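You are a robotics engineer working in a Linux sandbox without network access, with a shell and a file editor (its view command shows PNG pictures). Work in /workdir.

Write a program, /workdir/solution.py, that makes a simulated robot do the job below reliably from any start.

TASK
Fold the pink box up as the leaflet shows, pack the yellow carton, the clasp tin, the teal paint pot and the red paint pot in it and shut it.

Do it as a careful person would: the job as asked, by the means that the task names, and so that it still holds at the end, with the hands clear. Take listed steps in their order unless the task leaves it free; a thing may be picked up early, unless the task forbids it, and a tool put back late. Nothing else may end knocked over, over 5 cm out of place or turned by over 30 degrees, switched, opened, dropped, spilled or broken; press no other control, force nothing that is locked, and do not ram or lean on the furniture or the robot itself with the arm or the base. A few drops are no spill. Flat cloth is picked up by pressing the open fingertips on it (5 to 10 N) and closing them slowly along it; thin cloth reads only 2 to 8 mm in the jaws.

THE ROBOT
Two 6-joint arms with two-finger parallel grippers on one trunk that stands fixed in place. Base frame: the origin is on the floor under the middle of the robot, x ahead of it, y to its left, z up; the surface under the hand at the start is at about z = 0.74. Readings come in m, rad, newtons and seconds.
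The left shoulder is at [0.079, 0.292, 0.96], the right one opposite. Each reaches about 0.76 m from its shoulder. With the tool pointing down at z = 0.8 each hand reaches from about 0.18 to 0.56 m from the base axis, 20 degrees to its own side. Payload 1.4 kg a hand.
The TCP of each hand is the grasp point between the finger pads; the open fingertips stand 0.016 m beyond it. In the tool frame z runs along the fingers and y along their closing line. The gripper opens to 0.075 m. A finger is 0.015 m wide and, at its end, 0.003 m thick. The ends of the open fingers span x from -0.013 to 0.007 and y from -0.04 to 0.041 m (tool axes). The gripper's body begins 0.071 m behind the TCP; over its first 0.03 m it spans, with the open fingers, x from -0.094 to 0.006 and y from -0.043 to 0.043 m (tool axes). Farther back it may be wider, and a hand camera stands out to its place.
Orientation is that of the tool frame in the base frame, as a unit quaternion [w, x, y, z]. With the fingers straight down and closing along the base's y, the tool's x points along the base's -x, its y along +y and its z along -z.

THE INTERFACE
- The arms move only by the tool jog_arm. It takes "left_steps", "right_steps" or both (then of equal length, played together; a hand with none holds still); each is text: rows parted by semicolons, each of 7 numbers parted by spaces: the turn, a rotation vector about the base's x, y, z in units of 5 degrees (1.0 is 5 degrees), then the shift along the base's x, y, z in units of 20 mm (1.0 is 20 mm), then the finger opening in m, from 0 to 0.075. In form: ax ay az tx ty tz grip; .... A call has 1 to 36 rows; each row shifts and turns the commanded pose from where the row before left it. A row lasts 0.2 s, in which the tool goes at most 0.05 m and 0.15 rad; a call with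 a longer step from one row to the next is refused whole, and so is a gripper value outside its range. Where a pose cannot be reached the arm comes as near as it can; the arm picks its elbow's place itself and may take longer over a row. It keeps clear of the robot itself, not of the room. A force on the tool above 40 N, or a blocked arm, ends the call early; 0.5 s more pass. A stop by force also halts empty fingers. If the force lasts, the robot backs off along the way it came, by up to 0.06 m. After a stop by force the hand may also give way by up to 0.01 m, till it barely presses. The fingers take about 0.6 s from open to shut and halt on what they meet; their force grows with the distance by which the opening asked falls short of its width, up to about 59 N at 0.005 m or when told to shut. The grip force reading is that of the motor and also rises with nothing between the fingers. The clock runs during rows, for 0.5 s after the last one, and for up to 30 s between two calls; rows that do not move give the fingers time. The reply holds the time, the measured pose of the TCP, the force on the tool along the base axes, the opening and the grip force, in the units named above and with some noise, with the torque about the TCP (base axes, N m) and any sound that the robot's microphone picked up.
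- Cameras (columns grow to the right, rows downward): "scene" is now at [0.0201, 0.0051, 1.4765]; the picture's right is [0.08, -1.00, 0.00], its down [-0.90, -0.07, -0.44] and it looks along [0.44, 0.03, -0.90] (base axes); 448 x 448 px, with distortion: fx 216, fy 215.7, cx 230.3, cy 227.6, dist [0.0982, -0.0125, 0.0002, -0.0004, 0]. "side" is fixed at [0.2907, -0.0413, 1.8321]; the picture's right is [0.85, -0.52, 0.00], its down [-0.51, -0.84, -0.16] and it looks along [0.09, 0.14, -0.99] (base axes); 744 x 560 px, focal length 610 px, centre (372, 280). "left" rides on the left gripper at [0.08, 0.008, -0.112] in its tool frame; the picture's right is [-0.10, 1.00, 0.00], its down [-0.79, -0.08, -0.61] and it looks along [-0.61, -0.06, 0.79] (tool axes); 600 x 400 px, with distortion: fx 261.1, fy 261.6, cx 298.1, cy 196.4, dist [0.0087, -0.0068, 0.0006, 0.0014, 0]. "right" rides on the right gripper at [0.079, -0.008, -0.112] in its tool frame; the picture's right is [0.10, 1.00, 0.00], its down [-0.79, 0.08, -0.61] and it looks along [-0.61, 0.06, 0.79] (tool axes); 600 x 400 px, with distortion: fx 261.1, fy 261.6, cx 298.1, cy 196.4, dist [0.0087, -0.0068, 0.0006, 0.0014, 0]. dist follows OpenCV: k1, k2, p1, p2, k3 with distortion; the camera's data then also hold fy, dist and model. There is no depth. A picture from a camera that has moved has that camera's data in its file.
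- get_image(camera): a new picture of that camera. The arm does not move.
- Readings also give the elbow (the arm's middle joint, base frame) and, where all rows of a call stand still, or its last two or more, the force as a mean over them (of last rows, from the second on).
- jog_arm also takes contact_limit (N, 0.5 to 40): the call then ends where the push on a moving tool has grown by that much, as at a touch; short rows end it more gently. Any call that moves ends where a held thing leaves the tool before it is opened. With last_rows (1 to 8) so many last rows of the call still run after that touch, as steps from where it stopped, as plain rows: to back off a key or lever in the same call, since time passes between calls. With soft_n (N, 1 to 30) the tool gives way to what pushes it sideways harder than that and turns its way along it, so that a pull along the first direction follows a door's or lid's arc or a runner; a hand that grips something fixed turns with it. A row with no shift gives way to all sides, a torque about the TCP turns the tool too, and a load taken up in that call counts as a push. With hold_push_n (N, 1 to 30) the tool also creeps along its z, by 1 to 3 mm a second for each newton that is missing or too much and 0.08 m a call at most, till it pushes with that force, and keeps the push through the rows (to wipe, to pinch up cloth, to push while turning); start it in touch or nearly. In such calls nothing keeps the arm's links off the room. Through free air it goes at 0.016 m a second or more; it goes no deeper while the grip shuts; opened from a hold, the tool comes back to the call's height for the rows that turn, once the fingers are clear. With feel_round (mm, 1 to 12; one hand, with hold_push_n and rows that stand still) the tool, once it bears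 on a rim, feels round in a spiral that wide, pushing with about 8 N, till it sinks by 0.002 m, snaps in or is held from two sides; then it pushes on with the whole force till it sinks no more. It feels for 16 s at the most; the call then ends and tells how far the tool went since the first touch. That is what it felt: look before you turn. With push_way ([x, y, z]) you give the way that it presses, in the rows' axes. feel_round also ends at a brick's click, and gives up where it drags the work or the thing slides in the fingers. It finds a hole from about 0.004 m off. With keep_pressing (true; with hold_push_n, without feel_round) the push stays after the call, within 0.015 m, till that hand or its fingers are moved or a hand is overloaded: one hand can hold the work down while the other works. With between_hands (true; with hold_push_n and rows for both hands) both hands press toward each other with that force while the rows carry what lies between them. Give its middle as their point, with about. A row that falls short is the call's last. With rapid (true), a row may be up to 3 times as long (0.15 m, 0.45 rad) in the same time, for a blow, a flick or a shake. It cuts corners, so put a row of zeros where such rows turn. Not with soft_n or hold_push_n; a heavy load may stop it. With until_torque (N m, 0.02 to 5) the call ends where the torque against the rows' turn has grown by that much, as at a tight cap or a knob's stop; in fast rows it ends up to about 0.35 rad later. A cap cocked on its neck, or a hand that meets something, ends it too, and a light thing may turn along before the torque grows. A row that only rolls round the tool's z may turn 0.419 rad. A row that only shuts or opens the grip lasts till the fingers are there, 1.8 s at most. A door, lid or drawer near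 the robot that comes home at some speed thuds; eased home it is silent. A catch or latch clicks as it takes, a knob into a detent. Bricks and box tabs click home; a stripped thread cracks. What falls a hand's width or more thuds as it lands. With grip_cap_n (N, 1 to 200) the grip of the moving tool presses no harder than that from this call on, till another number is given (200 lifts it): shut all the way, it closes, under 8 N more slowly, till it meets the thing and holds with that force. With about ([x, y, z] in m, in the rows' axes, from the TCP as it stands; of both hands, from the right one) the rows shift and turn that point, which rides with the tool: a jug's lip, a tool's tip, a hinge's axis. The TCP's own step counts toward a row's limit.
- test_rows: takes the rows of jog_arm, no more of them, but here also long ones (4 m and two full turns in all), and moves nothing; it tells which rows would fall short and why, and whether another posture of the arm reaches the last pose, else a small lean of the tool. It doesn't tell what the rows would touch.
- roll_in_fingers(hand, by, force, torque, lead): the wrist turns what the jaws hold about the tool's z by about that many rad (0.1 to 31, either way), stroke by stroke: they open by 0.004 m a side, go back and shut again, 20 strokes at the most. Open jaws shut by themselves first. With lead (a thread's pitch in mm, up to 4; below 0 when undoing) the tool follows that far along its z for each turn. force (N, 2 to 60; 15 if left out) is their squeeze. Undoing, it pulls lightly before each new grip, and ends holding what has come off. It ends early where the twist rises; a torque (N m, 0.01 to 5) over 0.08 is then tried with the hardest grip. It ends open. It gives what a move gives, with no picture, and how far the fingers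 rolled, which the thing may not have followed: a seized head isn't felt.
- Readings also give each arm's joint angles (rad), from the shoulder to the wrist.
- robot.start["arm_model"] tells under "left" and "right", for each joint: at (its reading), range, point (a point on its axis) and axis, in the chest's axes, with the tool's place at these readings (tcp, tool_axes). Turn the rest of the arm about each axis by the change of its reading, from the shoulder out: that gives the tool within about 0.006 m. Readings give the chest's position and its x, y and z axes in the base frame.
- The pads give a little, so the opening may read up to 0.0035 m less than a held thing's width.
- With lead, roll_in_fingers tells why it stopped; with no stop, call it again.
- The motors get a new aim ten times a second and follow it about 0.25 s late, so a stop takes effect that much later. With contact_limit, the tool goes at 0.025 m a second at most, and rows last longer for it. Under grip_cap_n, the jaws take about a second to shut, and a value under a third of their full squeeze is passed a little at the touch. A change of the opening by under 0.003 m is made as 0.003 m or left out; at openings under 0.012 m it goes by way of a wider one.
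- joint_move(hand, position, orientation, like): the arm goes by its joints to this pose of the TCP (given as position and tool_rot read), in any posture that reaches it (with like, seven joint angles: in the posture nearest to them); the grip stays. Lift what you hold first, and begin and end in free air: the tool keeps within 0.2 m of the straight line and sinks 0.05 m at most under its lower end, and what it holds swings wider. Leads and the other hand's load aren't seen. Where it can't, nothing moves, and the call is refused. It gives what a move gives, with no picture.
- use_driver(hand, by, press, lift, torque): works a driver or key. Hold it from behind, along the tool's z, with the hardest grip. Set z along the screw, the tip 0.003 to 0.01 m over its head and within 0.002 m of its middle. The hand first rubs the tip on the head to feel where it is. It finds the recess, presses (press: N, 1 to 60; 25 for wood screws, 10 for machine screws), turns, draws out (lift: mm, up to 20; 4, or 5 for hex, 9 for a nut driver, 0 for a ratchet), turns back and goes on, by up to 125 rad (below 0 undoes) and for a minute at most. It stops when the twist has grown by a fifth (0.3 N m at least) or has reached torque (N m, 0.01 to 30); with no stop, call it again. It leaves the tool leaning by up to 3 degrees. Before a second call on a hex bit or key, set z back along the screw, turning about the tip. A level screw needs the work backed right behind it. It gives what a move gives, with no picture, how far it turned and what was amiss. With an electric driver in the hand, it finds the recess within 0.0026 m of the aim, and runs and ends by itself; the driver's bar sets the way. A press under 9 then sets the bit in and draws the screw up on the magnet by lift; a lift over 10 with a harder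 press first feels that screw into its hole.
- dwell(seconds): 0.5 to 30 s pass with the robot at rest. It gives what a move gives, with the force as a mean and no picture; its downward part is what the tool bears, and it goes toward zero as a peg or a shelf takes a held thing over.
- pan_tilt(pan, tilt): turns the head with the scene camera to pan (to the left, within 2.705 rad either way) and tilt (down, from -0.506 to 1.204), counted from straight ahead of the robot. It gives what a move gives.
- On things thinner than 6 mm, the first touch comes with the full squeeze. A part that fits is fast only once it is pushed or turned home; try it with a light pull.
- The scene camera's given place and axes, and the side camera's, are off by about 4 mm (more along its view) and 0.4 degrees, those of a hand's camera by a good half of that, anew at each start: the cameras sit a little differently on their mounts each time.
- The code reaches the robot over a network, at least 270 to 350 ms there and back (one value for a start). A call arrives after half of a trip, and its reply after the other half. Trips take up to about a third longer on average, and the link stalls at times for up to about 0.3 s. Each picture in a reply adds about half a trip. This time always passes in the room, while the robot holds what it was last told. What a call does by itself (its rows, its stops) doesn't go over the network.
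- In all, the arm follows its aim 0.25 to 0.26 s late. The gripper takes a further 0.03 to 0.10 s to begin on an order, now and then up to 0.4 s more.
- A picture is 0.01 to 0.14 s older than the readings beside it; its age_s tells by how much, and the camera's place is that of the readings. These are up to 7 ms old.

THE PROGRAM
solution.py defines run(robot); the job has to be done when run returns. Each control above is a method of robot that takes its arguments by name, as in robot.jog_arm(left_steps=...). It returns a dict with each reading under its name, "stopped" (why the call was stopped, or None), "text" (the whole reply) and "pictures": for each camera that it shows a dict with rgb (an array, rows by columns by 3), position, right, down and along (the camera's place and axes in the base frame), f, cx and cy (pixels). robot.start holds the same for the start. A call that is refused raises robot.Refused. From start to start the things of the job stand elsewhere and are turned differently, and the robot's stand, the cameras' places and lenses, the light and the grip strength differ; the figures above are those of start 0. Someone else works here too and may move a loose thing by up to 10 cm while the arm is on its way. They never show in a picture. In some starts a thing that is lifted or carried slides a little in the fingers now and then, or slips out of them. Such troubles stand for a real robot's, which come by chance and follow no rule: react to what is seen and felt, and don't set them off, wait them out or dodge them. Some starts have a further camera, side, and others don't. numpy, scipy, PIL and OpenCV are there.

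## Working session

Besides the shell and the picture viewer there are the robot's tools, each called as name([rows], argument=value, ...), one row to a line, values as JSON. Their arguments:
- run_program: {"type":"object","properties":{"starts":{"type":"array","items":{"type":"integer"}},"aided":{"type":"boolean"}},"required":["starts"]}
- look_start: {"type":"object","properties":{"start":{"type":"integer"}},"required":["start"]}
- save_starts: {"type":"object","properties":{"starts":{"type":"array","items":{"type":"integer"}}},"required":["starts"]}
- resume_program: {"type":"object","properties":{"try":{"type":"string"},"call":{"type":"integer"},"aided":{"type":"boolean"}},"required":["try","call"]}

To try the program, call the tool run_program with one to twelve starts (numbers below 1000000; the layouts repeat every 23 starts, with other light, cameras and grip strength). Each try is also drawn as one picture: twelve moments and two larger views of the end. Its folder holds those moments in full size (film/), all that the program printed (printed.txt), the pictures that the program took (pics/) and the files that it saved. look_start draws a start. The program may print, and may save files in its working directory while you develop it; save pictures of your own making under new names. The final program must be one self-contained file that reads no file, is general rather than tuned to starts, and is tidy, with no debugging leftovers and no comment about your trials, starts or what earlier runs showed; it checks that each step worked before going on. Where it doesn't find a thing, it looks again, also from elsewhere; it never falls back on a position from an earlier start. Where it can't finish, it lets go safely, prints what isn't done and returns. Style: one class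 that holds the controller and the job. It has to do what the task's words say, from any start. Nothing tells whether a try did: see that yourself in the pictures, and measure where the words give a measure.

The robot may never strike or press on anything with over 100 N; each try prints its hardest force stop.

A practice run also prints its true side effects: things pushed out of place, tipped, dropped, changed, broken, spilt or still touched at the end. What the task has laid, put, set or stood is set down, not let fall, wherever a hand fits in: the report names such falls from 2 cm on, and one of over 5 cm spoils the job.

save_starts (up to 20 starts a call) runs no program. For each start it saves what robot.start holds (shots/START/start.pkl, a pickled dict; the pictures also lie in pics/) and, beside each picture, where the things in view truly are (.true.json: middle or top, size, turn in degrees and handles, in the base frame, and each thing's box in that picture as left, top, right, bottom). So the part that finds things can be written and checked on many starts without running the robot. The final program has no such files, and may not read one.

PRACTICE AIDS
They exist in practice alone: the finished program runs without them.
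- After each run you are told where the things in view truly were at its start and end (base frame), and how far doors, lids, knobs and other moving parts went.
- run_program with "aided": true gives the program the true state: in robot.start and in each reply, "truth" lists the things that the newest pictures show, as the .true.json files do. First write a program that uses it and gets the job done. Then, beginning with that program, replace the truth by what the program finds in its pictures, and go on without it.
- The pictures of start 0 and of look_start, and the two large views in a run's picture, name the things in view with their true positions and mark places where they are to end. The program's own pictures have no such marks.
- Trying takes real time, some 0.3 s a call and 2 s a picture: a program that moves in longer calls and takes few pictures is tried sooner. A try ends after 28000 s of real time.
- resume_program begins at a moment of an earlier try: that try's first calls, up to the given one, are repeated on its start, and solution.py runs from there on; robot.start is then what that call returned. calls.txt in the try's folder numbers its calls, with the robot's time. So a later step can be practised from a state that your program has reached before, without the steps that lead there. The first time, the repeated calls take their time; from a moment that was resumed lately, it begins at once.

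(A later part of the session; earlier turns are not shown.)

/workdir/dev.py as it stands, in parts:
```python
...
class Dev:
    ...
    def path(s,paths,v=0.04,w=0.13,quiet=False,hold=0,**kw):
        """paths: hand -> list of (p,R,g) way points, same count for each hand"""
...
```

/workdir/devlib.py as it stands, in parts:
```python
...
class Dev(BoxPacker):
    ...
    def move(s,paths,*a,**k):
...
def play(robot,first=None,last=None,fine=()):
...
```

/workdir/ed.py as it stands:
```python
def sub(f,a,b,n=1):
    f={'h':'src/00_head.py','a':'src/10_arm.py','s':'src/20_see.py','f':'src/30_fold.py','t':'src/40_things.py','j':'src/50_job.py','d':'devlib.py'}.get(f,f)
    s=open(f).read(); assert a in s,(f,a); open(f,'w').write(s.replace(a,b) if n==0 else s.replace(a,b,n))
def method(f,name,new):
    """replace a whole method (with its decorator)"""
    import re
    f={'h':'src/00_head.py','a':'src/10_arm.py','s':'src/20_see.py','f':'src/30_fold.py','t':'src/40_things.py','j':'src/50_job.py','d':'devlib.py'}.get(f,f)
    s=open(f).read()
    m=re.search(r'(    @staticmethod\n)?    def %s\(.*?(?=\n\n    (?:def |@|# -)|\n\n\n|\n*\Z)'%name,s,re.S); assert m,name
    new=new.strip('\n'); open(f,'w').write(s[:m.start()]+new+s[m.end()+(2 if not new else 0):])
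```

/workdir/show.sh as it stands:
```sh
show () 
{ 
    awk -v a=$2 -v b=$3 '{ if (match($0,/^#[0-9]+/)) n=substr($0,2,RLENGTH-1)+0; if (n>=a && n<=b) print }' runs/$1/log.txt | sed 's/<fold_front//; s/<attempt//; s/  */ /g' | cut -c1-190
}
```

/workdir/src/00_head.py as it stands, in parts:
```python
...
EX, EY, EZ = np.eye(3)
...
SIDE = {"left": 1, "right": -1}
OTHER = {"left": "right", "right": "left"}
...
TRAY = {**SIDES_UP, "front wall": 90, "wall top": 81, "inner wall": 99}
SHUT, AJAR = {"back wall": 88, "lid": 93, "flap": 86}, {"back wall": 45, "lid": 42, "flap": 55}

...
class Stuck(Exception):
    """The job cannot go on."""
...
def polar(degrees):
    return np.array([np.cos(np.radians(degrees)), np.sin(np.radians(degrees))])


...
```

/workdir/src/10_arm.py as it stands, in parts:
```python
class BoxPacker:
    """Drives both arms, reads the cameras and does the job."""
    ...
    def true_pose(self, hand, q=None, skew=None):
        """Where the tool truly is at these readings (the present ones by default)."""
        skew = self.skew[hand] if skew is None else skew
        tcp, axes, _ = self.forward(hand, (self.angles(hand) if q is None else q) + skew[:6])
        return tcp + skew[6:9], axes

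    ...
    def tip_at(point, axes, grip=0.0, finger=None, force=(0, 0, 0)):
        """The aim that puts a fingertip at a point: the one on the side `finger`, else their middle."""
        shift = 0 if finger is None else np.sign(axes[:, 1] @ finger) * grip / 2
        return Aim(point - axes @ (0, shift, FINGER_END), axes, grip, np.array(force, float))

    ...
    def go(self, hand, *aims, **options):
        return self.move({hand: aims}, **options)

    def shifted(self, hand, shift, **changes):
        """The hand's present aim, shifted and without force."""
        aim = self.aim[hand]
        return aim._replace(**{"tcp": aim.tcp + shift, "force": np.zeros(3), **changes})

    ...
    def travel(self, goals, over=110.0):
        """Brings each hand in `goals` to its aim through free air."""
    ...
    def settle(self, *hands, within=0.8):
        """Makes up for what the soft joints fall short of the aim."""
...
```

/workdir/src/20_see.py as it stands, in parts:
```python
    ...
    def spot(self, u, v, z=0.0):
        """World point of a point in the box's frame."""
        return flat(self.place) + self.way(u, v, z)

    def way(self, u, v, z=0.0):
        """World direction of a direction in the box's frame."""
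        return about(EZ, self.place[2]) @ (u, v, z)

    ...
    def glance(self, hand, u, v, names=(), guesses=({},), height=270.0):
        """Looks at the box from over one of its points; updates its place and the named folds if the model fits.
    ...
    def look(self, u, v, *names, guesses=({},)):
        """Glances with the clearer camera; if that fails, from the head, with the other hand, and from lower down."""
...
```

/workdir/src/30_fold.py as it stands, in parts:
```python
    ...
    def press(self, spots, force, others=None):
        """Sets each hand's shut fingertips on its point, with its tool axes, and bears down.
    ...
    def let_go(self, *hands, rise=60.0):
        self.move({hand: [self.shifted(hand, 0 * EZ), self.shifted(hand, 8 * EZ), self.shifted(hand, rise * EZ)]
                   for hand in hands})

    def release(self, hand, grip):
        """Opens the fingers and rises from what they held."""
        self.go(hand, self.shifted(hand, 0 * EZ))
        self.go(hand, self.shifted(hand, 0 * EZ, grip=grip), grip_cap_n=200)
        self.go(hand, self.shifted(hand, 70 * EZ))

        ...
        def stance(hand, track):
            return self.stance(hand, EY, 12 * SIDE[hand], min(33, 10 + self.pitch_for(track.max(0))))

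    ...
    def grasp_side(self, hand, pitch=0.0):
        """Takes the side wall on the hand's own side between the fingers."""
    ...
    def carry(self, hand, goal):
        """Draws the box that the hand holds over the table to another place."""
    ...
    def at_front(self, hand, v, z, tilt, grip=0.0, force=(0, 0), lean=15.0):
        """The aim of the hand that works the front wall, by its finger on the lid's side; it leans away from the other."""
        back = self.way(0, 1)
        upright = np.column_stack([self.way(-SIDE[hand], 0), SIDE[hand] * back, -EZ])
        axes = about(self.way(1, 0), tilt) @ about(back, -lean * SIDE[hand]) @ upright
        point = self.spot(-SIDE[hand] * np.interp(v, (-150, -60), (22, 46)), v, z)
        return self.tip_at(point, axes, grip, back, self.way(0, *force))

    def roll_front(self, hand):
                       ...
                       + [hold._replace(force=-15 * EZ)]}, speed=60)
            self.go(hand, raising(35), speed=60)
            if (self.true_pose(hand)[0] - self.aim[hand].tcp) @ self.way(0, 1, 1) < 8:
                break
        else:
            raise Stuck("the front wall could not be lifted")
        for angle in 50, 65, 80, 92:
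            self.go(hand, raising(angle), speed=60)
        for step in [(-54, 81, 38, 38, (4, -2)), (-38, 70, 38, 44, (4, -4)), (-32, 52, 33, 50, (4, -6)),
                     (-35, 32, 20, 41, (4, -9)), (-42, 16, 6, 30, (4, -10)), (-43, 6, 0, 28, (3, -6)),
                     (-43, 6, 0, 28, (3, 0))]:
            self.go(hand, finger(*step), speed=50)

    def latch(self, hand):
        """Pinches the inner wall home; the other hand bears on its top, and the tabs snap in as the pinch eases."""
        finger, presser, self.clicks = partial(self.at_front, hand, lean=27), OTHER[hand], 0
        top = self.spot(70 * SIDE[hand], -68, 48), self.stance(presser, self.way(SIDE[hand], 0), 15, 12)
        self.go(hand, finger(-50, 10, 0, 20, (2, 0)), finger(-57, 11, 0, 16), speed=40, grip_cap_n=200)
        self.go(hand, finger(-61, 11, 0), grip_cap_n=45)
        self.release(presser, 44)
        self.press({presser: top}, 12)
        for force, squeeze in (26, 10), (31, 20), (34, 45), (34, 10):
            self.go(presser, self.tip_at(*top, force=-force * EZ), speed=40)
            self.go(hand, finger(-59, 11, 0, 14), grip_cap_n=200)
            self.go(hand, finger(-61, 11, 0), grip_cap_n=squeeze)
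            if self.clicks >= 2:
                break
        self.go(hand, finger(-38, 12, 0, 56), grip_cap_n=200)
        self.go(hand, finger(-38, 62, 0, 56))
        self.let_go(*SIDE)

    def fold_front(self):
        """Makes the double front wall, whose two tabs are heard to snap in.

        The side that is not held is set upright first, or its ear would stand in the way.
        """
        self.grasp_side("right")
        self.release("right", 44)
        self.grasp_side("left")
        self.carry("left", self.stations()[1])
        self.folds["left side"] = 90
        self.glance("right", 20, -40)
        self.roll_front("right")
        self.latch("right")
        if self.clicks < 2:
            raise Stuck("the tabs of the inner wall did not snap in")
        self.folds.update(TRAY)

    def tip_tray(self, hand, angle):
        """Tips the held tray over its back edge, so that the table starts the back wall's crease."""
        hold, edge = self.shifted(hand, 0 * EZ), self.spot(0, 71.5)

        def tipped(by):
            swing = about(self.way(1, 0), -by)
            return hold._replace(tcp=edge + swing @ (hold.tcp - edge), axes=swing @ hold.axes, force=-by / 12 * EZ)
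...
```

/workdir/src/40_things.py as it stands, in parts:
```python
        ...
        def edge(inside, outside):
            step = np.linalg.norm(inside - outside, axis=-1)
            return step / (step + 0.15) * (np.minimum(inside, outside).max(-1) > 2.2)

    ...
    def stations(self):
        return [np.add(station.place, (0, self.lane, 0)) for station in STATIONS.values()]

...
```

resume_program(try="072_start101", call=213, aided=true)

```text
start 101: the program crashed; ended at 490 s after 56 calls; force stops 0; side effects: none; picture: runs/073_start101/film.png
truly, at the start (base frame, m): pink box middle [0.443, -0.021, 0.741], turned -63.0 degrees; yellow carton middle [0.352, -0.284, 0.753], turned 135.0 degrees; pink box inside top [0.444, -0.021, 0.743], turned -63.0 degrees; clasp tin middle [0.562, -0.253, 0.751], turned 146.0 degrees; teal paint pot middle [0.478, 0.301, 0.756], turned -1.0 degrees; red paint pot middle [0.339, 0.13, 0.756], turned 87.0 degrees; pink box left side middle [0.393, 0.076, 0.741], turned to 0.0 degrees (shut 90.0, open 0.0); pink box left back ear middle [0.476, 0.118, 0.741], turned to 0.0 degrees (shut 90.0, open 0.0); pink box left front ear middle [0.307, 0.031, 0.741], turned to -0.0 degrees (shut 90.0, open 0.0); pink box inner wall middle [0.313, -0.088, 0.741], turned to 0.0 degrees (shut 90.0, open 0.0); pink box wall top middle [0.336, -0.076, 0.741], turned to -0.0 degrees (shut 90.0, open 0.0); pink box right front ear middle [0.406, -0.163, 0.741], turned to -0.0 degrees (shut 90.0, open 0.0); pink box front wall middle [0.359, -0.064, 0.741], turned to -0.0 degrees (shut 90.0, open 0.0); pink box left lid wing middle [0.563, 0.152, 0.741], turned to 0.0 degrees (shut 90.0, open 0.0);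 green clay dish middle [0.34, 0.376, 0.751], turned -90.0 degrees; pink box back wall middle [0.526, 0.022, 0.741], turned to -0.0 degrees (shut 90.0, open 0.0)
truly, at the end (base frame, m): pink box middle [0.421, -0.027, 0.741], turned -44.0 degrees; yellow carton middle [0.347, -0.426, 0.753], turned 180.0 degrees; pink box inside top [0.422, -0.026, 0.743], turned -44.0 degrees; clasp tin middle [0.553, -0.319, 0.751], turned 147.0 degrees; teal paint pot middle [0.478, 0.301, 0.756], turned -1.0 degrees; red paint pot middle [0.324, 0.147, 0.756], turned 87.0 degrees; pink box left front ear middle [0.332, -0.036, 0.763], turned to 89.6 degrees (shut 90.0, open 0.0); pink box wall top middle [0.373, -0.076, 0.787], turned to 82.6 degrees (shut 90.0, open 0.0); pink box right front ear middle [0.414, -0.117, 0.765], turned to 89.6 degrees (shut 90.0, open 0.0); pink box inner wall middle [0.375, -0.073, 0.765], turned to 96.4 degrees (shut 90.0, open 0.0); pink box front wall middle [0.37, -0.078, 0.764], turned to 89.4 degrees (shut 90.0, open 0.0); pink box left side middle [0.359, 0.033, 0.764], turned to 91.1 degrees (shut 90.0, open 0.0); pink box right side middle [0.483, -0.088, 0.764], turned to 88.8 degrees (shut 90.0, open 0.0); pink box left back ear middle [0.426, 0.065, 0.763], turned to 87.6 degrees (shut 90.0, open 0.0); pink box right back ear middle [0.513, -0.02, 0.764], turned to 86.3 degrees (shut 90.0, open 0.0); pink box back wall middle [0.486, 0.04, 0.742], turned to 0.5 degrees (shut 90.0, open 0.0)
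truly, parts that move: pink box left side turns from 90 (shut) to 0 (open) degrees: 0 at the start, 0 to 141.2 on the way, 91.1 at the end; pink box left back ear turns from 90 (shut) to 0 (open) degrees: 0 at the start, -11.9 to 166.3 on the way, 87.6 at the end; pink box left front ear turns from 90 (shut) to 0 (open) degrees: -0 at the start, -11.9 to 150.7 on the way, 89.6 at the end; pink box inner wall turns from 90 (shut) to 0 (open) degrees: 0 at the start, 0 to 101 on the way, 96.4 at the end; pink box wall top turns from 90 (shut) to 0 (open) degrees: -0 at the start, -0 to 98.5 on the way, 82.6 at the end; pink box right front ear turns from 90 (shut) to 0 (open) degrees: -0 at the start, -27.9 to 148.8 on the way, 89.6 at the end; pink box front wall turns from 90 (shut) to 0 (open) degrees: -0 at the start, -0 to 90.7 on the way, 89.4 at the end; pink box left lid wing turns from 90 (shut) to 0 (open) degrees: 0 at the start, -0.1 to 1.4 on the way, 1.2 at the end
15 6 every row is in reach
10 6 every row is in reach
5 6 every row is in reach
0 6 left hand would fall short: row 5, 6 (row 5: the arm would meet the other arm; short by 0.006 m and 0.0 rad; no clear posture reaches the last pose from here; it does with the tool turned by [-0.175, -0.192, -0.052] rad about the 
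-5 6 left hand would fall short: row 4 (row 4: the arm would meet the other arm; short by 0.027 m and 0.087 rad; no clear posture reaches the last pose from here; it does with the tool turned by [-0.175, -0.175, -0.052] rad about the b
Traceback (most recent call last):
  File "solution.py", line 14, in run
    d.fold_front(); d.mark('fold_front'); print(d.clicks)
                    ~~~~~~^^^^^^^^^^^^^^
  File "/workdir/devlib.py", line 48, in mark
    pickle.dump(dict(d=d,n=s.robot.n,name=name,T=s.robot.T,pics=pics,q=np.r_[s.reading['left_joint angles'],s.reading['right_joint angles']]),open('/workdir/states/%d_%d.pkl'%(round(s.reading['t']),time.time_ns()),'wb'))
    ~~~~~~~~~~~^^^^^^^^^^^^^^^^^^^^^^^^^^^^^^^^^^^^^^^^^^^^^^^^^^^^^^^^^^^^^^^^^^^^^^^^^^^^^^^^^^^^^^^^^^^^^^^^^^^^^^^^^^^^^^^^^^^^^^^^^^^^^^^^^^^^^^^^^^^^^^^^^^^^^^^^^^^^^^^^^^^^^^^^^^^^^^^^^^^^^^^^^^^^^^^^^^^^^^^^^^^^^
AttributeError: Can't get local object 'run.<locals>.press'
```

```bash
cd /workdir && . ./show.sh; show 073_start101 243 275
```

```text
#243 t459 roll_front r tip [ 45.5 -67. 71.1] err [-0.4 1.9 1.7] F [-1 -4 2] w37 LFE=90 RFE=92 FW=90 | 419 -26 1 y-44 t0
#244 t460 roll_front r tip [ 45.4 -52.2 58.7] err [-0.5 3. 2. ] F [-1 -4 7] w44 RFE=96 WT=36 IW=14 | 419 -26 1 y-44 t0
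#245 t462 roll_front r tip [ 45.1 -46.4 43.3] err [-0.8 6.2 4.7] F [-1 -4 6] w51 RS=83 RFE=98 WT=59 IW=16 | 419 -26 1 y-44 t0
#246 t463 roll_front r tip [ 45.4 -49. 26.9] err [-0.5 4.9 1.8] F [-1 -3 6] w41 RS=91 RFE=94 WT=98 IW=14 | 420 -26 1 y-44 t0
#247 t464 roll_front r tip [ 45.7 -50.4 15.9] err [-0.2 6.1 1.4] F [ 0 -4 8] w29 IW=45 | 420 -26 1 y-44 t0
#248 t465 roll_front r tip [ 45.8 -50.2 7.6] err [-0.1 6.4 1.6] F [-1 -4 6] w28 RFE=90 IW=54 | 420 -26 1 y-44 t0
#249 t466 roll_front r tip [ 46.4 -49.4 8.2] err [0.3 7.1 2.3] F [2 2 3] w28 | 420 -26 1 y-44 t0
 >> #250 stopped in row 3 (right hand): the held thing left the tool; the commanded pose is now the measured one
#251 t470 move l tip [-91.5 23.5 12.9] err [-4.7 3.2 -1.1] F [-3 2 23] w2 r tip [ 46.7 -64. 11.1] err [0.7 0.9 0.1] F [-2 -3 0] w16 RS=89 WT=79 IW=100 | 420 -26 1 y-44 t0
#251 t470 latch r tip [ 46.7 -64. 11.1] err [0.7 0.9 0.1] F [-2 -3 0] w16 | 420 -26 1 y-44 t0
 >> #252 heard: click, click
#252 t471 latch r tip [ 45.1 -61.9 10.9] err [-0.6 -0.9 -0.1] F [-3 -5 -1] w9 | 419 -26 1 y-44 t0
#253 t472 release<latch l tip [-90.7 21.9 14.9] err [-4. 1.7 0.9] F [-1 2 10] w2 | 419 -26 2 y-44 t0
#254 t474 release<latch l tip [-88.2 20.3 10.4] err [-1.6 0.2 -3.6] F [-2 0 -1] w44 | 419 -26 2 y-44 t0
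#255 t475 release<latch l tip [-89. 20.5 80.3] err [-2.4 0.4 -3.7] F [ 0 0 -2] w44 | 419 -26 2 y-44 t0
#256 t479 travel<press l tip [-70.2 -68. 57.1] err [-0.2 -0.1 -0.9] F [ 1 -1 2] w0 | 420 -26 2 y-44 t0
#257 t480 press l tip [-71.4 -67. 45.2] err [-1.4 0.8 -2.8] F [-3 -1 15] w0 | 420 -26 2 y-44 t0
#258 t481 latch l tip [-76.5 -65.6 41.4] err [-6.2 2.1 -6.6] F [-2 -1 26] w0 | 420 -26 2 y-44 t0
#259 t483 latch r tip [ 46.6 -63.6 10.2] err [ 0.6 2.2 -0.8] F [ 2 5 -2] w14 WT=81 IW=98 | 420 -27 2 y-44 t0
#260 t484 latch r tip [ 45.2 -62.2 10.4] err [-0.5 -1.2 -0.7] F [-3 -6 0] w9 | 420 -27 2 y-44 t0
#261 t485 latch r tip [ 45.4 -65.9 11.5] err [-0.5 0.2 -0.6] F [ 1 2 -2] w56 WT=83 IW=96 | 420 -27 2 y-44 t0
#262 t487 latch r tip [ 45.7 -66.9 60.9] err [-0.2 -0.9 -1.1] F [-1 0 -2] w56 | 420 -27 2 y-44 t0
#263 t488 let_go<latch l tip [-70.3 -67.6 104.4] err [-0.2 0.3 -3.6] F [-1 0 -2] w0 r tip [ 45.7 -66.4 120.4] err [-0.2 -0.4 -1.6] F [-1 -1 -2] w56 | 421 -27 1 y-44 t0
```

```bash
cd /workdir && sed -n 20,40p src/20_see.py; sed -n 160,310p src/20_see.py
```

```text
        return (picture["rgb"][::4, ::4].min(-1) > 245).mean()

    def shoot(self, camera):
        """A new picture, with the camera's place `eye` and its axes `view` in the world frame.

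        The exposure wavers, so a picture that is burnt out is taken again.
        """
        pictures = []
        while len(pictures) < 4 and all(self.burnt(picture) > 0.15 for picture in pictures):
            pictures.append(dict(self.robot.get_image(camera=camera)["pictures"][camera]))
        picture = min(pictures, key=self.burnt)
        eye, view = self.read_place(picture)
        if camera in SIDE:
            axes = view @ self.mount[camera][1].T
            picture["q"] = self.inverse(camera, eye - axes @ self.mount[camera][0], axes)
            eye, view = self.camera_pose(camera, picture["q"])
        picture.update(eye=eye, view=view, smooth=cv2.GaussianBlur(picture["rgb"].astype(np.float32), (0, 0), 0.7))
        return picture

    @staticmethod
    def project(picture, points):
        in_view = (open_view.mean(1) > 0.5) & (colours.min((1, 2)) < 248)
        return offsets[5:-5], np.where(lone[:, None], outline, shade) * open_view, in_view

    def fit(self, picture, camera=(0, 0), place=(0, 0), folds=None, reaches=(12, 8, 5, 3, 3)):
        """Fits the model to the edges in a picture.

        `camera` and `place` give the spread of their shift and turn, `folds` that of each crease
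        that may have moved. Gives the picture with its camera moved, the box's place, its folds,
        the information on the change of all these, and the number of edge points that agree.
        """
        folds = folds or {}
        spread = np.r_[np.repeat(camera, 3), place[0], place[0], place[1], list(folds.values())]
        free = np.flatnonzero(spread)

        def state(x):
            change = np.zeros(len(spread))
            change[free] = x * spread[free]
            bent = {name: self.folds[name] + by for name, by in zip(folds, change[9:])}
            return (dict(picture, eye=picture["eye"] + change[:3], view=turn(change[3:6]) @ picture["view"]),
                    self.place + change[6:9], {**self.folds, **bent})

        x, information, agree = np.zeros(len(free)), np.eye(len(free)), 0
        for reach in reaches:
            moved, *box = state(x)
            owner, local, pixels, normals, lone = self.edges(moved, self.frames(*box))
            if len(owner) < 12:
                break
            offsets, strength, _ = self.contrast(picture, pixels, normals, lone, reach)
            strength = np.sqrt(strength.clip(0))
            best = (strength * (1 - 0.4 * (offsets / reach) ** 2))[:, 1:-1].argmax(1) + 1
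            before, peak, after = (strength[np.arange(len(best)), best + k] for k in (-1, 0, 1))
            off = offsets[best] + (0.25 * (after - before) / np.maximum(2 * peak - before - after, 1e-3)).clip(-.5, .5)
            slopes = np.zeros((len(owner), len(free)))
            for k, nudge in enumerate(0.01 * np.eye(len(free))):
                moved, *box = state(x + nudge)
                shifted = self.project(moved, self.carried(self.frames(*box), owner, local))
                slopes[:, k] = ((shifted - pixels) * normals).sum(1) / 0.01
            step, scale = np.zeros(len(free)), reach / 4
            for _ in range(6):
                weight = (peak > 0.8) * np.where(lone, 0.5, 0.2) / (scale ** 2 + (off - slopes @ step) ** 2)
                information = (slopes.T * weight) @ slopes + np.eye(len(free))
                step = np.linalg.solve(information, (slopes.T * weight) @ off - x)
            x = x + step
            agree = int(((peak > 0.8) & (np.abs(off - slopes @ step) < 1)).sum())
        return *state(x), information / np.outer(spread[free], spread[free]), agree

    def support(self, picture, folds):
        """How many more of the model's edge points show in a picture than fail to, and the share that do."""
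        _, _, pixels, normals, lone = self.edges(picture, self.frames(self.place, folds))
        if not len(pixels):
            return 0.0, 0.0
        _, strength, in_view = self.contrast(picture, pixels, normals, lone, 2)
        shown = strength.max(1).clip(0, 1.5)[in_view & lone] / 1.5
        return (shown - 0.4).sum(), shown.sum() / max(len(shown), 40)

    def measure(self, picture, names):
        """Updates the box's place and the named folds from a picture; gives the share of its edges that show."""
        for reaches in (20, 12, 8, 5, 3), (5, 3):
            self.place = self.fit(picture, place=(8, 3), reaches=reaches)[1]
            for name in names:
                self.folds[name] = max(range(-4, 125, 4), key=lambda angle: (
                    self.support(picture, {**self.folds, name: angle})[0] - abs(angle - self.folds[name]) / 100))
        _, self.place, self.folds, _, _ = self.fit(picture, place=(4, 2), folds=dict.fromkeys(names, 4), reaches=(4, 3))
        return self.support(picture, self.folds)[1]

    def viewpoint(self, hand, point, height):
        """An aim from which the hand's camera sees a point of the table from above, clear of the fingers."""
        for pitch in range(-10, 41, 5):
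            axes = self.stance(hand, EY, pitch=pitch)
            eye = flat(point, height) - EX * height * np.tan(np.radians(pitch + 19))
            aim = Aim(eye - axes @ self.mount[hand][0], axes, 0.0, np.zeros(3))
            if self.slack(hand, aim) > 0.1:
                break
        return aim._replace(tcp=np.maximum(aim.tcp, (250, -np.inf, height - 140)))

    def glance(self, hand, u, v, names=(), guesses=({},), height=270.0):
        """Looks at the box from over one of its points; updates its place and the named folds if the model fits.

        `guesses` are the folds from which the search begins. Gives the picture, or None if it does not fit.
        """
        place, folds = self.place.copy(), dict(self.folds)
        with suppress(Stuck):
            self.travel({hand: self.viewpoint(hand, self.spot(u, v), height)}, over=125 if len(guesses) < 2 else 230)
        picture, fits = self.shoot(hand), [(0.55, place, folds)]
        for guess in guesses:
            self.place, self.folds = place.copy(), {**folds, **guess}
            fits.append((self.measure(picture, names), self.place, self.folds))
        share, self.place, self.folds = max(fits, key=lambda fit: fit[0])
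        return picture if share > 0.55 else None

    def look(self, u, v, *names, guesses=({},)):
        """Glances with the clearer camera; if that fails, from the head, with the other hand, and from lower down."""
        for hand in SIDE:
            if self.aim[hand].force.any():
                self.let_go(hand, rise=90)
        best = "right" if self.glare["right"] < self.glare["left"] + 0.05 else "left"
        for attempt, (hand, height) in enumerate([(best, 270), (best, 270), (OTHER[best], 270), (best, 225), (OTHER[best], 225)]):
            if attempt == 1:
                self.find_box(self.overview())
            self.park(OTHER[hand])
            picture = self.glance(hand, u, v, names, guesses, height)
            if picture:
                return picture
        raise Stuck("the box does not look as it should")

    # ------------------------------------------------------------------ finding the blank

    def overview(self, pan=0.0):
        """A picture from the head with both arms out of its way."""
        self.park(*SIDE)
        self.swing_aside()
        self.reading = self.robot.pan_tilt(pan=pan, tilt=1.0)
        picture = self.shoot("scene")
        self.park(*SIDE)
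        return picture

    def panels(self, place, folds):
        """The corners of each panel in the world."""
        return [np.array([flat(corner) for corner in panel.corners]) @ axes.T + shift
                for panel, axes, shift in zip(PANELS.values(), *self.frames(place, folds))]

    @staticmethod
    def paint(shape, outlines):
        """A mask with these outlines (rows, columns) filled."""
        mask = np.zeros(shape, np.uint8)
        for outline in outlines:
            cv2.fillPoly(mask, [np.round(outline[:, 1::-1]).astype(np.int32)], 1)
        return mask

    def find_box(self, picture):
        """Finds the box, folded as far as it is, in a picture from the head."""
        step, eye = 5.0, picture["eye"]
        points, colours = self.plan_view(picture, (-80, -650), (1050, 650), step)
        pink = np.log(colours + 8) @ (1.3, -1.6, 0.6)
        middle = pink[(np.abs(points[..., :2] - (480, 0)) < (180, 330)).all(-1)]
        pink = ((pink - np.percentile(middle, 30)) / np.ptp(np.percentile(middle, (30, 88)))).clip(0, 1)
        pink[points[..., 0] < HIDDEN] = 0.5
        best, guess = -np.inf, flat(self.place)
        for yaw in range(0, 360, 3):
            shadows = [eye + (corners - eye) * eye[2] / (eye[2] - corners[:, 2:])
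                       for corners in self.panels((*guess[:2], yaw), self.folds)]
            shape = self.paint((129, 129), [(shadow - guess) / step + 64 for shadow in shadows]).astype(np.float32)
            shape = 2 * shape - cv2.dilate(shape, np.ones((11, 11)))
            score = cv2.matchTemplate(pink.astype(np.float32), shape, cv2.TM_CCORR) / (shape > 0).sum()
            if score.max() > best:
                row, column = np.unravel_index(score.argmax(), score.shape)
                best, self.place = score.max(), np.array([*points[row + 64, column + 64, :2], wrap(yaw)])
        self.place = self.fit(picture, camera=(3, 0.002), place=(10, 4), reaches=(5, 3, 2))[1]
        return best > 0.5

    def survey_poses(self, hand, count=8):
```

```bash
cd /workdir && cat > e1.py <<'E'
from ed import *
sub('h','''SHUT, AJAR =''','''SPRUNG = {"front wall": 44, "wall top": 52, "inner wall": 60}
SHUT, AJAR =''')
method('f','roll_front','''    def raise_front(self, hand):
        """Raises the flat front wall; the other hand holds a side wall and lifts the box, so that a finger gets under it.

        A finger that has lost the edge runs ahead of its aim.
        """
        holder = OTHER[hand]
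        hold, finger = self.shifted(holder, 0 * EZ), partial(self.at_front, hand)

        def raising(angle, push=2.5):
            cos, sin = polar(angle)
            radius = np.interp(angle, (5, 25, 80), (92, 84, 79))
            return finger(-74 - radius * cos, 1 + radius * sin, np.interp(angle, (5, 40), (30, 38)),
                          np.interp(angle, (40, 80), (0, 34)), (push, 1.5 * cos))

        for push in 3, 4, 5:
            self.travel({hand: finger(-179, 12, 30)})
            self.settle(hand, within=1.5)
            self.go(holder, hold._replace(tcp=hold.tcp + 62 * EZ), speed=60)
            self.go(hand, finger(-176, 6, 30), finger(-163, 6, 30, 0, (push, 0)), speed=30)
            self.move({hand: [raising(angle, push) for angle in np.linspace(6, 22, 9)],
                       holder: [hold._replace(tcp=hold.tcp + rise * EZ) for rise in np.linspace(54, 0, 8)]
                       + [hold._replace(force=-15 * EZ)]}, speed=60)
            self.go(hand, raising(35), speed=60)
            if (self.true_pose(hand)[0] - self.aim[hand].tcp) @ self.way(0, 1, 1) < 8:
                break
        else:
            raise Stuck("the front wall could not be lifted")
        for angle in 50, 65, 80, 92:
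            self.go(hand, raising(angle), speed=60)
        for step in (-54, 81, 38, 38, (4, -2)), (-38, 70, 38, 44, (4, -4)):
            self.go(hand, finger(*step), speed=50)

    def gather_front(self, hand):
        """Takes a front wall that was rolled once and has sprung open between the jaws, and sets it upright."""
        holder, finger = OTHER[hand], partial(self.at_front, hand)
        self.travel({hand: finger(-80, 102, 38, 75)}, over=125)
        self.settle(hand, within=1.5)
        self.go(holder, self.shifted(holder, 0 * EZ, force=-15 * EZ))
        for step in (-42, 55, 38, 75), (-28, 63, 38, 73, (2, 0)), (-19, 68, 38, 70, (4, 0)):
            self.go(hand, finger(*step), speed=50)

    def roll_front(self, hand):
        """Rolls the inner wall over the ears, while the outer finger backs the front wall."""
        for step in [(-32, 52, 33, 50, (4, -6)), (-35, 32, 20, 41, (4, -9)), (-42, 16, 6, 30, (4, -10)),
                     (-43, 6, 0, 28, (3, -6)), (-43, 6, 0, 28, (3, 0))]:
            self.go(hand, self.at_front(hand, *step), speed=50)
''')
method('f','latch','''    def latch(self, hand):
        """Pinches the inner wall home; the other hand bears on its top, and the tabs snap in as the pinch eases."""
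        finger, presser, self.clicks = partial(self.at_front, hand, lean=27), OTHER[hand], 0
        top = self.spot(70 * SIDE[hand], -68, 48), self.stance(presser, self.way(SIDE[hand], 0), 15, 12)
        self.go(hand, finger(-50, 10, 0, 20, (2, 0)), finger(-57, 11, 0, 16), speed=40, grip_cap_n=200)
        self.go(hand, finger(-61, 11, 0), grip_cap_n=45)
        self.release(presser, 44)
        with suppress(Stuck):
            self.press({presser: top}, 12)
            for force, squeeze in (26, 10), (31, 20), (34, 45), (34, 10):
                self.go(presser, self.tip_at(*top, force=-force * EZ), speed=40)
                self.go(hand, finger(-59, 11, 0, 14), grip_cap_n=200)
                self.go(hand, finger(-61, 11, 0), grip_cap_n=squeeze)
                if self.clicks >= 2:
                    break
            self.let_go(presser, rise=45)
        self.go(hand, finger(-36, 12, 0, 75), grip_cap_n=200)
        self.go(hand, finger(-36, 66, 0, 75))
        self.let_go(*SIDE)
''')
method('f','fold_front','''    def fold_front(self):
        """Makes the double front wall, whose two tabs are heard to snap in.

        The side that is not held is set upright first, or its ear would stand in the way.
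        """
        if self.folds["front wall"]:
            self.look(0, -40, "front wall", guesses=(dict.fromkeys(SPRUNG, 0), SPRUNG, TRAY))
        if self.folds["front wall"] < 80:
            self.grasp_side("right")
            self.release("right", 44)
            self.grasp_side("left")
            self.carry("left", self.stations()[1])
            self.folds["left side"] = 90
            self.glance("right", 20, -40)
            begin = self.gather_front if self.folds["wall top"] > 30 else self.raise_front
            self.folds.update(SPRUNG)
            begin("right")
            self.roll_front("right")
            self.latch("right")
            if self.clicks < 2:
                raise Stuck("the tabs of the inner wall did not snap in")
        self.folds.update(TRAY)
''')
E
PYTHONPATH=/workdir python e1.py && cat > solution.py <<'E'
import sys; sys.path.insert(0,'/workdir')
from devlib import *
import devlib
count=[0]
def latch(s,hand):
    count[0]+=1
    if count[0]>2: return BoxPacker.latch(s,hand)
    finger=partial(s.at_front,hand,lean=27); s.clicks=0
    s.release('left',44)
    s.go(hand, finger(-36, 12, 0, 75), grip_cap_n=200)
    s.go(hand, finger(-36, 66, 0, 75))
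    s.let_go(*SIDE)
Dev.latch=latch
def run(robot):
    play(robot,'fold_front','fold_front')
E
```

```text
(no output)
```

resume_program(try="072_start101", call=213, aided=true)

```text
start 101: the program ran to its end; ended at 666 s after 149 calls; force stops 0; side effects: none; picture: runs/074_start101/film.png
truly, at the start (base frame, m): pink box middle [0.443, -0.021, 0.741], turned -63.0 degrees; yellow carton middle [0.352, -0.284, 0.753], turned 135.0 degrees; pink box inside top [0.444, -0.021, 0.743], turned -63.0 degrees; clasp tin middle [0.562, -0.253, 0.751], turned 146.0 degrees; teal paint pot middle [0.478, 0.301, 0.756], turned -1.0 degrees; red paint pot middle [0.339, 0.13, 0.756], turned 87.0 degrees; pink box left side middle [0.393, 0.076, 0.741], turned to 0.0 degrees (shut 90.0, open 0.0); pink box left back ear middle [0.476, 0.118, 0.741], turned to 0.0 degrees (shut 90.0, open 0.0); pink box left front ear middle [0.307, 0.031, 0.741], turned to -0.0 degrees (shut 90.0, open 0.0); pink box inner wall middle [0.313, -0.088, 0.741], turned to 0.0 degrees (shut 90.0, open 0.0); pink box wall top middle [0.336, -0.076, 0.741], turned to -0.0 degrees (shut 90.0, open 0.0); pink box right front ear middle [0.406, -0.163, 0.741], turned to -0.0 degrees (shut 90.0, open 0.0); pink box front wall middle [0.359, -0.064, 0.741], turned to -0.0 degrees (shut 90.0, open 0.0); pink box left lid wing middle [0.563, 0.152, 0.741], turned to 0.0 degrees (shut 90.0, open 0.0); green clay dish middle [0.34, 0.376, 0.751], turned -90.0 degrees; pink box back wall middle [0.526, 0.022, 0.741], turned to -0.0 degrees (shut 90.0, open 0.0)
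truly, at the end (base frame, m): pink box middle [0.426, -0.026, 0.741], turned -43.0 degrees; yellow carton middle [0.347, -0.426, 0.753], turned 180.0 degrees; pink box inside top [0.427, -0.024, 0.743], turned -43.0 degrees; clasp tin middle [0.553, -0.319, 0.751], turned 147.0 degrees; teal paint pot middle [0.478, 0.301, 0.756], turned -1.0 degrees; red paint pot middle [0.324, 0.147, 0.756], turned 87.0 degrees; green clay dish middle [0.34, 0.376, 0.751], turned -90.0 degrees; pink box wall top middle [0.356, -0.101, 0.779], turned to 23.1 degrees (shut 90.0, open 0.0); pink box inner wall middle [0.369, -0.087, 0.793], turned to 79.3 degrees (shut 90.0, open 0.0); price tag middle [0.425, 0.42, 0.765], turned -90.0 degrees; pink clay dish middle [0.34, 0.464, 0.751], turned -90.0 degrees; pink box right front ear middle [0.421, -0.121, 0.768], turned to 80.3 degrees (shut 90.0, open 0.0); pink box front wall middle [0.367, -0.089, 0.759], turned to 49.0 degrees (shut 90.0, open 0.0); card holder middle [0.425, 0.42, 0.747], turned -90.0 degrees; pink box left front ear middle [0.328, -0.036, 0.77], turned to 78.9 degrees (shut 90.0, open 0.0); stepped side panel middle [0.55, 0.382, 0.854], turned -90.0 degrees
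truly, parts that move: pink box left side turns from 90 (shut) to 0 (open) degrees: 0 at the start, 0 to 92.3 on the way, 76.5 at the end; pink box left back ear turns from 90 (shut) to 0 (open) degrees: 0 at the start, 0 to 87.7 on the way, 87.3 at the end; pink box left front ear turns from 90 (shut) to 0 (open) degrees: -0 at the start, -0 to 121.6 on the way, 78.9 at the end; pink box inner wall turns from 90 (shut) to 0 (open) degrees: 0 at the start, 0 to 136.4 on the way, 79.3 at the end; pink box wall top turns from 90 (shut) to 0 (open) degrees: -0 at the start, -4.9 to 98.3 on the way, 23.1 at the end; pink box right front ear turns from 90 (shut) to 0 (open) degrees: -0 at the start, -0 to 109 on the way, 80.3 at the end; pink box front wall turns from 90 (shut) to 0 (open) degrees: -0 at the start, -0 to 90.7 on the way, 49 at the end; pink box left lid wing turns from 90 (shut) to 0 (open) degrees: 0 at the start, 0 to 1.2 on the way, 1.1 at the end
Trouble: the tabs of the inner wall did not snap in
Trouble: the tabs of the inner wall did not snap in
Trouble: the tabs of the inner wall did not snap in
FAIL#362 fold_front: Stuck('gave up') t666
```

```bash
cd /workdir && . ./show.sh; show 074_start101 248 310 | grep -v "release<\|settle<" | cut -c1-175
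```

```text
#248 t465 release l tip [-85.2 22.4 12.5] err [-2. 0.9 -1.5] F [2 0 0] w44 | 421 -28 1 y-43 t0
#249 t466 release l tip [-86.5 21.6 81.2] err [-3.2 0.3 -2.8] F [ 2 0 -3] w44 | 421 -28 1 y-43 t0
#250 t468 r tip [ 46.3 -74.5 15. ] err [ 0.3 -1. 3. ] F [-3 -5 1] w75 LS=77 RS=82 LFE=79 RFE=81 FW=52 WT=56 IW=28 | 419 -30 1 y-44 t0
#251 t469 r tip [ 44.4 -75.6 68.7] err [-1.5 -2. 2.6] F [ 0 0 -2] w75 | 419 -30 1 y-44 t0
#252 t470 let_go l tip [-85.8 21.9 141. ] err [-2.5 0.5 -3. ] F [ 0 0 -2] w44 r tip [ 45.1 -76.6 129.6] err [-0.8 -3. 3.6] F [2 5 0] w75 | 419 -30 1 y-44 t0
 TROUBLE #252 Stuck('the tabs of the inner wall did not snap in') ['attempt', 'fold_front']
#259 t480 travel<park<withdraw l tip [-331.1 115.3 266.9] err [-0.8 0.5 1.9] F [2 0 2] w64 | 419 -30 1 y-44 t0
#260 t485 travel<park<withdraw r tip [ 59.6 -286.3 265.7] err [-1.3 -0.4 0.7] F [0 3 2] w75 | 419 -30 1 y-44 t0
#261 t489 travel<glance<look r tip [ 2. -23.4 128.1] err [-1.8 0.9 -2. ] F [3 9 1] w0 | 419 -30 1 y-44 t0
 LOOK #262 share 0.62 [407.4 -24.7 -45.9] err [-11.6 5.3 -1.9] FW 76/52
 LOOK #262 share 0.73 [413.7 -28.5 -44.1] err [-5.3 1.5 -0.1] FW 49/52
 LOOK #262 share 0.76 [421.6 -29.6 -42.5] err [2.6 0.4 1.5] FW 40/52
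#263 t494 travel<grasp_side r tip [85.5 16.6 11.3] err [-0.9 -3.2 -2.7] F [ 3 13 -2] w43 | 419 -30 1 y-44 t0
#267 t500 grasp_side r tip [85.6 18.7 13.4] err [-0.8 -1.3 -0.6] F [2 9 2] w2 RS=90 RFE=87 | 418 -33 1 y-42 t0
#268 t501 release r tip [85.6 18.7 13.4] err [-0.8 -1.3 -0.6] F [2 8 2] w2 | 418 -33 1 y-42 t0
#269 t502 release r tip [85.4 18.6 13.5] err [-1.1 -1.4 -0.5] F [ 0 -1 0] w44 RS=82 RFE=81 | 418 -33 1 y-42 t0
#270 t504 release r tip [90.7 35.7 82.4] err [ 3.9 14.5 -1.6] F [-3 -9 -1] w44 | 418 -33 1 y-42 t0
#271 t508 travel<park<grasp_side r tip [ 47.2 -296.9 267.4] err [ 0.4 -0.1 2.4] F [0 3 4] w44 | 418 -33 1 y-42 t0
#272 t511 travel<grasp_side l tip [-84.7 19.5 17.9] err [ 1.6 -0.4 3.9] F [ 0 -1 2] w44 | 418 -33 1 y-42 t0
#274 t515 grasp_side l tip [-86.4 20.1 14.4] err [0.2 0.1 0.4] F [5 0 3] w2 LS=90 LFE=87 FW=50 | 420 -35 2 y-42 t0
#275 t518 carry l tip [-87.7 16.4 14.3] err [-0.2 1.7 0.3] F [-3 1 2] w2 | 415 -37 1 y-44 t0
#277 t522 travel<glance r tip [ 23.8 -24.7 131.6] err [-0. -0.7 1.6] F [-3 -9 -2] w0 | 414 -39 1 y-45 t0
 LOOK #278 share 0.81 [413.7 -40.3 -43.6] err [-0.3 -1.3 1.4] 
#279 t528 travel<gather_front r tip [ 40.6 -109. 79.7] err [-0.1 0.4 0.8] F [-2 1 2] w74 | 413 -40 1 y-45 t0
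#280 t529 gather_front l tip [-89.6 26.9 12.6] err [-0.2 0.6 -1.4] F [ 1 2 16] w2 | 413 -40 1 y-45 t0
#281 t531 gather_front r tip [ 44.9 -71.3 33.1] err [-1.1 0.2 1.1] F [-1 -2 2] w74 | 413 -40 1 y-45 t0
#282 t532 gather_front r tip [ 45.8 -58. 41.2] err [-0.2 -1.2 0.7] F [ 1 -3 -3] w75 FW=57 | 413 -40 2 y-45 t0
#283 t533 gather_front r tip [ 48.2 -49. 46.1] err [ 2. -2.4 -0.3] F [-1 -6 -1] w72 RS=79 LFE=89 RFE=88 FW=77 | 415 -39 3 y-44 t1
#284 t534 roll_front r tip [ 48.7 -59. 35.2] err [ 2.5 -5.8 -2.9] F [ 2 -3 2] w51 RS=86 RFE=86 FW=62 WT=65 IW=45 | 417 -38 3 y-43 t1
#285 t536 roll_front r tip [ 49. -58. 24.5] err [ 2.7 -3.6 -0.4] F [ 0 -8 10] w43 RS=90 LFE=93 RFE=91 FW=69 WT=25 IW=98 | 417 -38 1 y-43 t0
#286 t538 roll_front r tip [ 48.6 -54.3 19.7] err [2.4 2.5 5.3] F [ 2 -6 20] w40 LS=92 RS=88 LFE=98 RFE=89 FW=82 WT=-5 IW=128 | 417 -38 1 y-43 t0
#287 t539 roll_front r tip [ 48.8 -53.6 15.6] err [2.7 3.2 9.6] F [ 2 -5 25] w39 FW=87 IW=130 | 417 -38 1 y-43 t0
#288 t540 roll_front r tip [ 49.1 -52.6 15.2] err [2.9 4.1 9.3] F [ 1 -5 17] w38 IW=132 | 417 -38 1 y-43 t0
#289 t541 release l tip [-88.1 26.2 14.2] err [ 1.3 -0.1 0.2] F [1 0 2] w2 | 417 -38 1 y-43 t0
#290 t542 release l tip [-90.2 25.4 13.4] err [-0.8 -0.8 -0.6] F [-3 0 0] w44 LFE=96 FW=90 IW=136 | 417 -38 3 y-43 t2
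#291 t544 release l tip [-90.2 25.2 83.6] err [-0.7 -1. -0.4] F [ 0 1 -3] w44 WT=-3 | 417 -38 5 y-43 t3
#292 t545 r tip [ 45.6 -73.6 13.9] err [-0.4 -0.2 1.9] F [0 0 1] w75 LS=76 RS=82 LFE=79 RFE=81 FW=52 WT=11 IW=79 | 424 -28 1 y-43 t0
#293 t546 r tip [ 45.9 -74.1 66.9] err [ 0. -0.6 0.9] F [ 0 0 -2] w75 | 424 -28 1 y-43 t0
#294 t548 let_go l tip [-91.3 25. 142.2] err [-1.8 -1.2 -1.8] F [ 0 1 -2] w44 r tip [ 45. -73.6 126.5] err [-0.9 -0.1 0.4] F [ 0 1 -2] w75 | 424 -28 1 y-43 t0
 TROUBLE #294 Stuck('the tabs of the inner wall did not snap in') ['attempt', 'fold_front']
#301 t557 travel<park<withdraw l tip [-333.8 122.2 267.6] err [ 1.6 -0.7 2.6] F [1 0 1] w64 | 424 -28 1 y-43 t0
#302 t562 travel<park<withdraw r tip [ 49.4 -284.3 266.7] err [-1.2 -1.6 1.7] F [0 1 2] w75 | 424 -28 1 y-43 t0
#303 t566 travel<glance<look r tip [ 2.2 -24.4 129.8] err [-1.8 0. -0.3] F [3 9 0] w0 | 424 -28 1 y-43 t0
#304 t568 travel<glance<look r tip [ 3.4 -24.3 128.6] err [-0.6 -0.2 -1.5] F [ 4 10 0] w0 | 424 -28 1 y-43 t0
 LOOK #305 share 0.57 [422.1 -30.1 -41.9] err [-1.9 -2.1 1.1] FW 70/52
 LOOK #305 share 0.73 [417. -35.4 -42. ] err [-7. -7.4 1. ] FW 44/52
 LOOK #305 share 0.67 [422.4 -29.6 -42.1] err [-1.6 -1.6 0.9] FW 33/52
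#306 t573 travel<grasp_side r tip [86.2 15.7 11. ] err [-0.1 -4.2 -3. ] F [ 3 11 -3] w44 | 424 -28 1 y-43 t0
#307 t575 travel<grasp_side r tip [87. 20.8 13.5] err [ 0.4 0.8 -0.5] F [ 4 11 -2] w44 | 424 -28 1 y-43 t0
#308 t578 grasp_side r tip [88.4 26.1 18.2] err [1.7 5.8 4.2] F [ 3 10 2] w2 RS=90 RFE=88 | 426 -32 1 y-42 t0
#309 t579 release r tip [88.5 26. 18.1] err [1.8 5.7 4.1] F [4 9 3] w2 | 426 -32 1 y-42 t0
#310 t580 release r tip [88.8 24.9 17.3] err [2.1 4.6 3.3] F [-2 -5 -1] w44 RS=82 RFE=81 | 426 -32 1 y-42 t0
```

```bash
cd /workdir && cat > e1.py <<'E'
from ed import *
import re
s=open('src/30_fold.py').read()
a=s.index('    def roll_front(self, hand):'); b=s.index('    def latch(self, hand):')
s=s[:a]+s[b:]
s=s.replace('''    def raise_front(self, hand):
        """Raises the flat front wall; the other hand holds a side wall and lifts the box, so that a finger gets under it.

        A finger''','''    def roll_front(self, hand):
        """Raises the front wall and rolls the inner wall over the ears.

        The other hand holds a side wall. It lifts the box first, so that a finger gets under the edge.
        A finger''')
s=s.replace('''        for step in (-54, 81, 38, 38, (4, -2)), (-38, 70, 38, 44, (4, -4)):
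''','''        for step in [(-54, 81, 38, 38, (4, -2)), (-38, 70, 38, 44, (4, -4)), (-32, 52, 33, 50, (4, -6)),
                     (-35, 32, 20, 41, (4, -9)), (-42, 16, 6, 30, (4, -10)), (-43, 6, 0, 28, (3, -6)),
                     (-43, 6, 0, 28, (3, 0))]:
''')
s=s.replace('''    def gather_front(self, hand):
        """Takes a front wall that was rolled once and has sprung open between the jaws, and sets it upright."""''','''    def roll_front_again(self, hand):
        """Takes a front wall that has sprung open between the jaws, sets it upright and bends its inner wall down."""''')
s=s.replace('''        for step in (-42, 55, 38, 75), (-28, 63, 38, 73, (2, 0)), (-19, 68, 38, 70, (4, 0)):
''','''        for step in [(-42, 58, 38, 75), (-28, 70, 38, 73, (4, 0)), (-15, 78, 36, 72, (8, 0)), (-20, 56, 18, 56, (9, -1)),
                     (-28, 36, 6, 46, (9, -4)), (-37, 20, 3, 36, (8, -6)), (-43, 8, 0, 29, (6, -5)), (-43, 8, 0, 29, (4, 0))]:
''')
s=s.replace('''            begin = self.gather_front if self.folds["wall top"] > 30 else self.raise_front
            self.folds.update(SPRUNG)
            begin("right")
            self.roll_front("right")
''','''            roll = self.roll_front_again if self.folds["wall top"] > 30 else self.roll_front
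            self.folds.update(SPRUNG)
            roll("right")
''')
open('src/30_fold.py','w').write(s)
E
PYTHONPATH=/workdir python e1.py && cat > solution.py <<'E'
import sys; sys.path.insert(0,'/workdir')
from devlib import *
import devlib
count=[0]
def latch(s,hand):
    count[0]+=1
    if count[0]>2: return BoxPacker.latch(s,hand)
    finger=partial(s.at_front,hand,lean=27); s.clicks=0
    s.go(hand, finger(-50, 10, 0, 22, (2, 0)), finger(-55, 11, 0, 20), speed=40, grip_cap_n=200)
    s.release('left',44)
    s.go(hand, finger(-36, 12, 0, 75), grip_cap_n=200)
    s.go(hand, finger(-36, 66, 0, 75))
    s.let_go(*SIDE)
Dev.latch=latch
def run(robot):
    play(robot,'fold_front','fold_front')
E
```

```text
(no output)
```

resume_program(try="072_start101", call=213, aided=true)

```text
start 101: the program ran to its end; ended at 493 s after 51 calls; force stops 0; side effects: none; picture: runs/075_start101/film.png
truly, at the start (base frame, m): pink box middle [0.443, -0.021, 0.741], turned -63.0 degrees; yellow carton middle [0.352, -0.284, 0.753], turned 135.0 degrees; pink box inside top [0.444, -0.021, 0.743], turned -63.0 degrees; clasp tin middle [0.562, -0.253, 0.751], turned 146.0 degrees; teal paint pot middle [0.478, 0.301, 0.756], turned -1.0 degrees; red paint pot middle [0.339, 0.13, 0.756], turned 87.0 degrees; pink box left side middle [0.393, 0.076, 0.741], turned to 0.0 degrees (shut 90.0, open 0.0); pink box left back ear middle [0.476, 0.118, 0.741], turned to 0.0 degrees (shut 90.0, open 0.0); pink box left front ear middle [0.307, 0.031, 0.741], turned to -0.0 degrees (shut 90.0, open 0.0); pink box inner wall middle [0.313, -0.088, 0.741], turned to 0.0 degrees (shut 90.0, open 0.0); pink box wall top middle [0.336, -0.076, 0.741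], turned to -0.0 degrees (shut 90.0, open 0.0); pink box right front ear middle [0.406, -0.163, 0.741], turned to -0.0 degrees (shut 90.0, open 0.0); pink box front wall middle [0.359, -0.064, 0.741], turned to -0.0 degrees (shut 90.0, open 0.0); pink box left lid wing middle [0.563, 0.152, 0.741], turned to 0.0 degrees (shut 90.0, open 0.0); green clay dish middle [0.34, 0.376, 0.751], turned -90.0 degrees; pink box back wall middle [0.526, 0.022, 0.741], turned to -0.0 degrees (shut 90.0, open 0.0)
truly, at the end (base frame, m): pink box middle [0.413, -0.034, 0.741], turned -45.0 degrees; yellow carton middle [0.347, -0.426, 0.753], turned 180.0 degrees; pink box inside top [0.414, -0.033, 0.743], turned -45.0 degrees; clasp tin middle [0.553, -0.319, 0.751], turned 147.0 degrees; teal paint pot middle [0.478, 0.301, 0.756], turned -1.0 degrees; red paint pot middle [0.324, 0.147, 0.756], turned 87.0 degrees; pink box inner wall middle [0.356, -0.09, 0.797], turned to 36.0 degrees (shut 90.0, open 0.0); pink box wall top middle [0.343, -0.103, 0.78], turned to 54.9 degrees (shut 90.0, open 0.0); pink box right front ear middle [0.405, -0.129, 0.768], turned to 81.0 degrees (shut 90.0, open 0.0); pink box front wall middle [0.352, -0.094, 0.759], turned to 51.4 degrees (shut 90.0, open 0.0); pink box left front ear middle [0.315, -0.04, 0.77], turned to 78.9 degrees (shut 90.0, open 0.0); pink box right side middle [0.476, -0.097, 0.764], turned to 82.0 degrees (shut 90.0, open 0.0); pink box left side middle [0.348, 0.032, 0.764], turned to 76.5 degrees (shut 90.0, open 0.0); pink box right back ear middle [0.508, -0.03, 0.767], turned to 86.2 degrees (shut 90.0, open 0.0); pink box left back ear middle [0.415, 0.063, 0.769], turned to 87.5 degrees (shut 90.0, open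 0.0); pink box back wall middle [0.48, 0.033, 0.742], turned to 0.4 degrees (shut 90.0, open 0.0)
truly, parts that move: pink box left side turns from 90 (shut) to 0 (open) degrees: 0 at the start, 0 to 91.4 on the way, 76.5 at the end; pink box left back ear turns from 90 (shut) to 0 (open) degrees: 0 at the start, 0 to 87.7 on the way, 87.5 at the end; pink box left front ear turns from 90 (shut) to 0 (open) degrees: -0 at the start, -0 to 90.8 on the way, 78.9 at the end; pink box inner wall turns from 90 (shut) to 0 (open) degrees: 0 at the start, 0 to 67 on the way, 36 at the end; pink box wall top turns from 90 (shut) to 0 (open) degrees: -0 at the start, -0 to 98.6 on the way, 54.9 at the end; pink box right front ear turns from 90 (shut) to 0 (open) degrees: -0 at the start, -0 to 98.3 on the way, 81 at the end; pink box front wall turns from 90 (shut) to 0 (open) degrees: -0 at the start, -0 to 90.7 on the way, 51.4 at the end; pink box left lid wing turns from 90 (shut) to 0 (open) degrees: 0 at the start, 0 to 1.2 on the way, 1.2 at the end
Trouble: the tabs of the inner wall did not snap in
fold_front#264 t493
```

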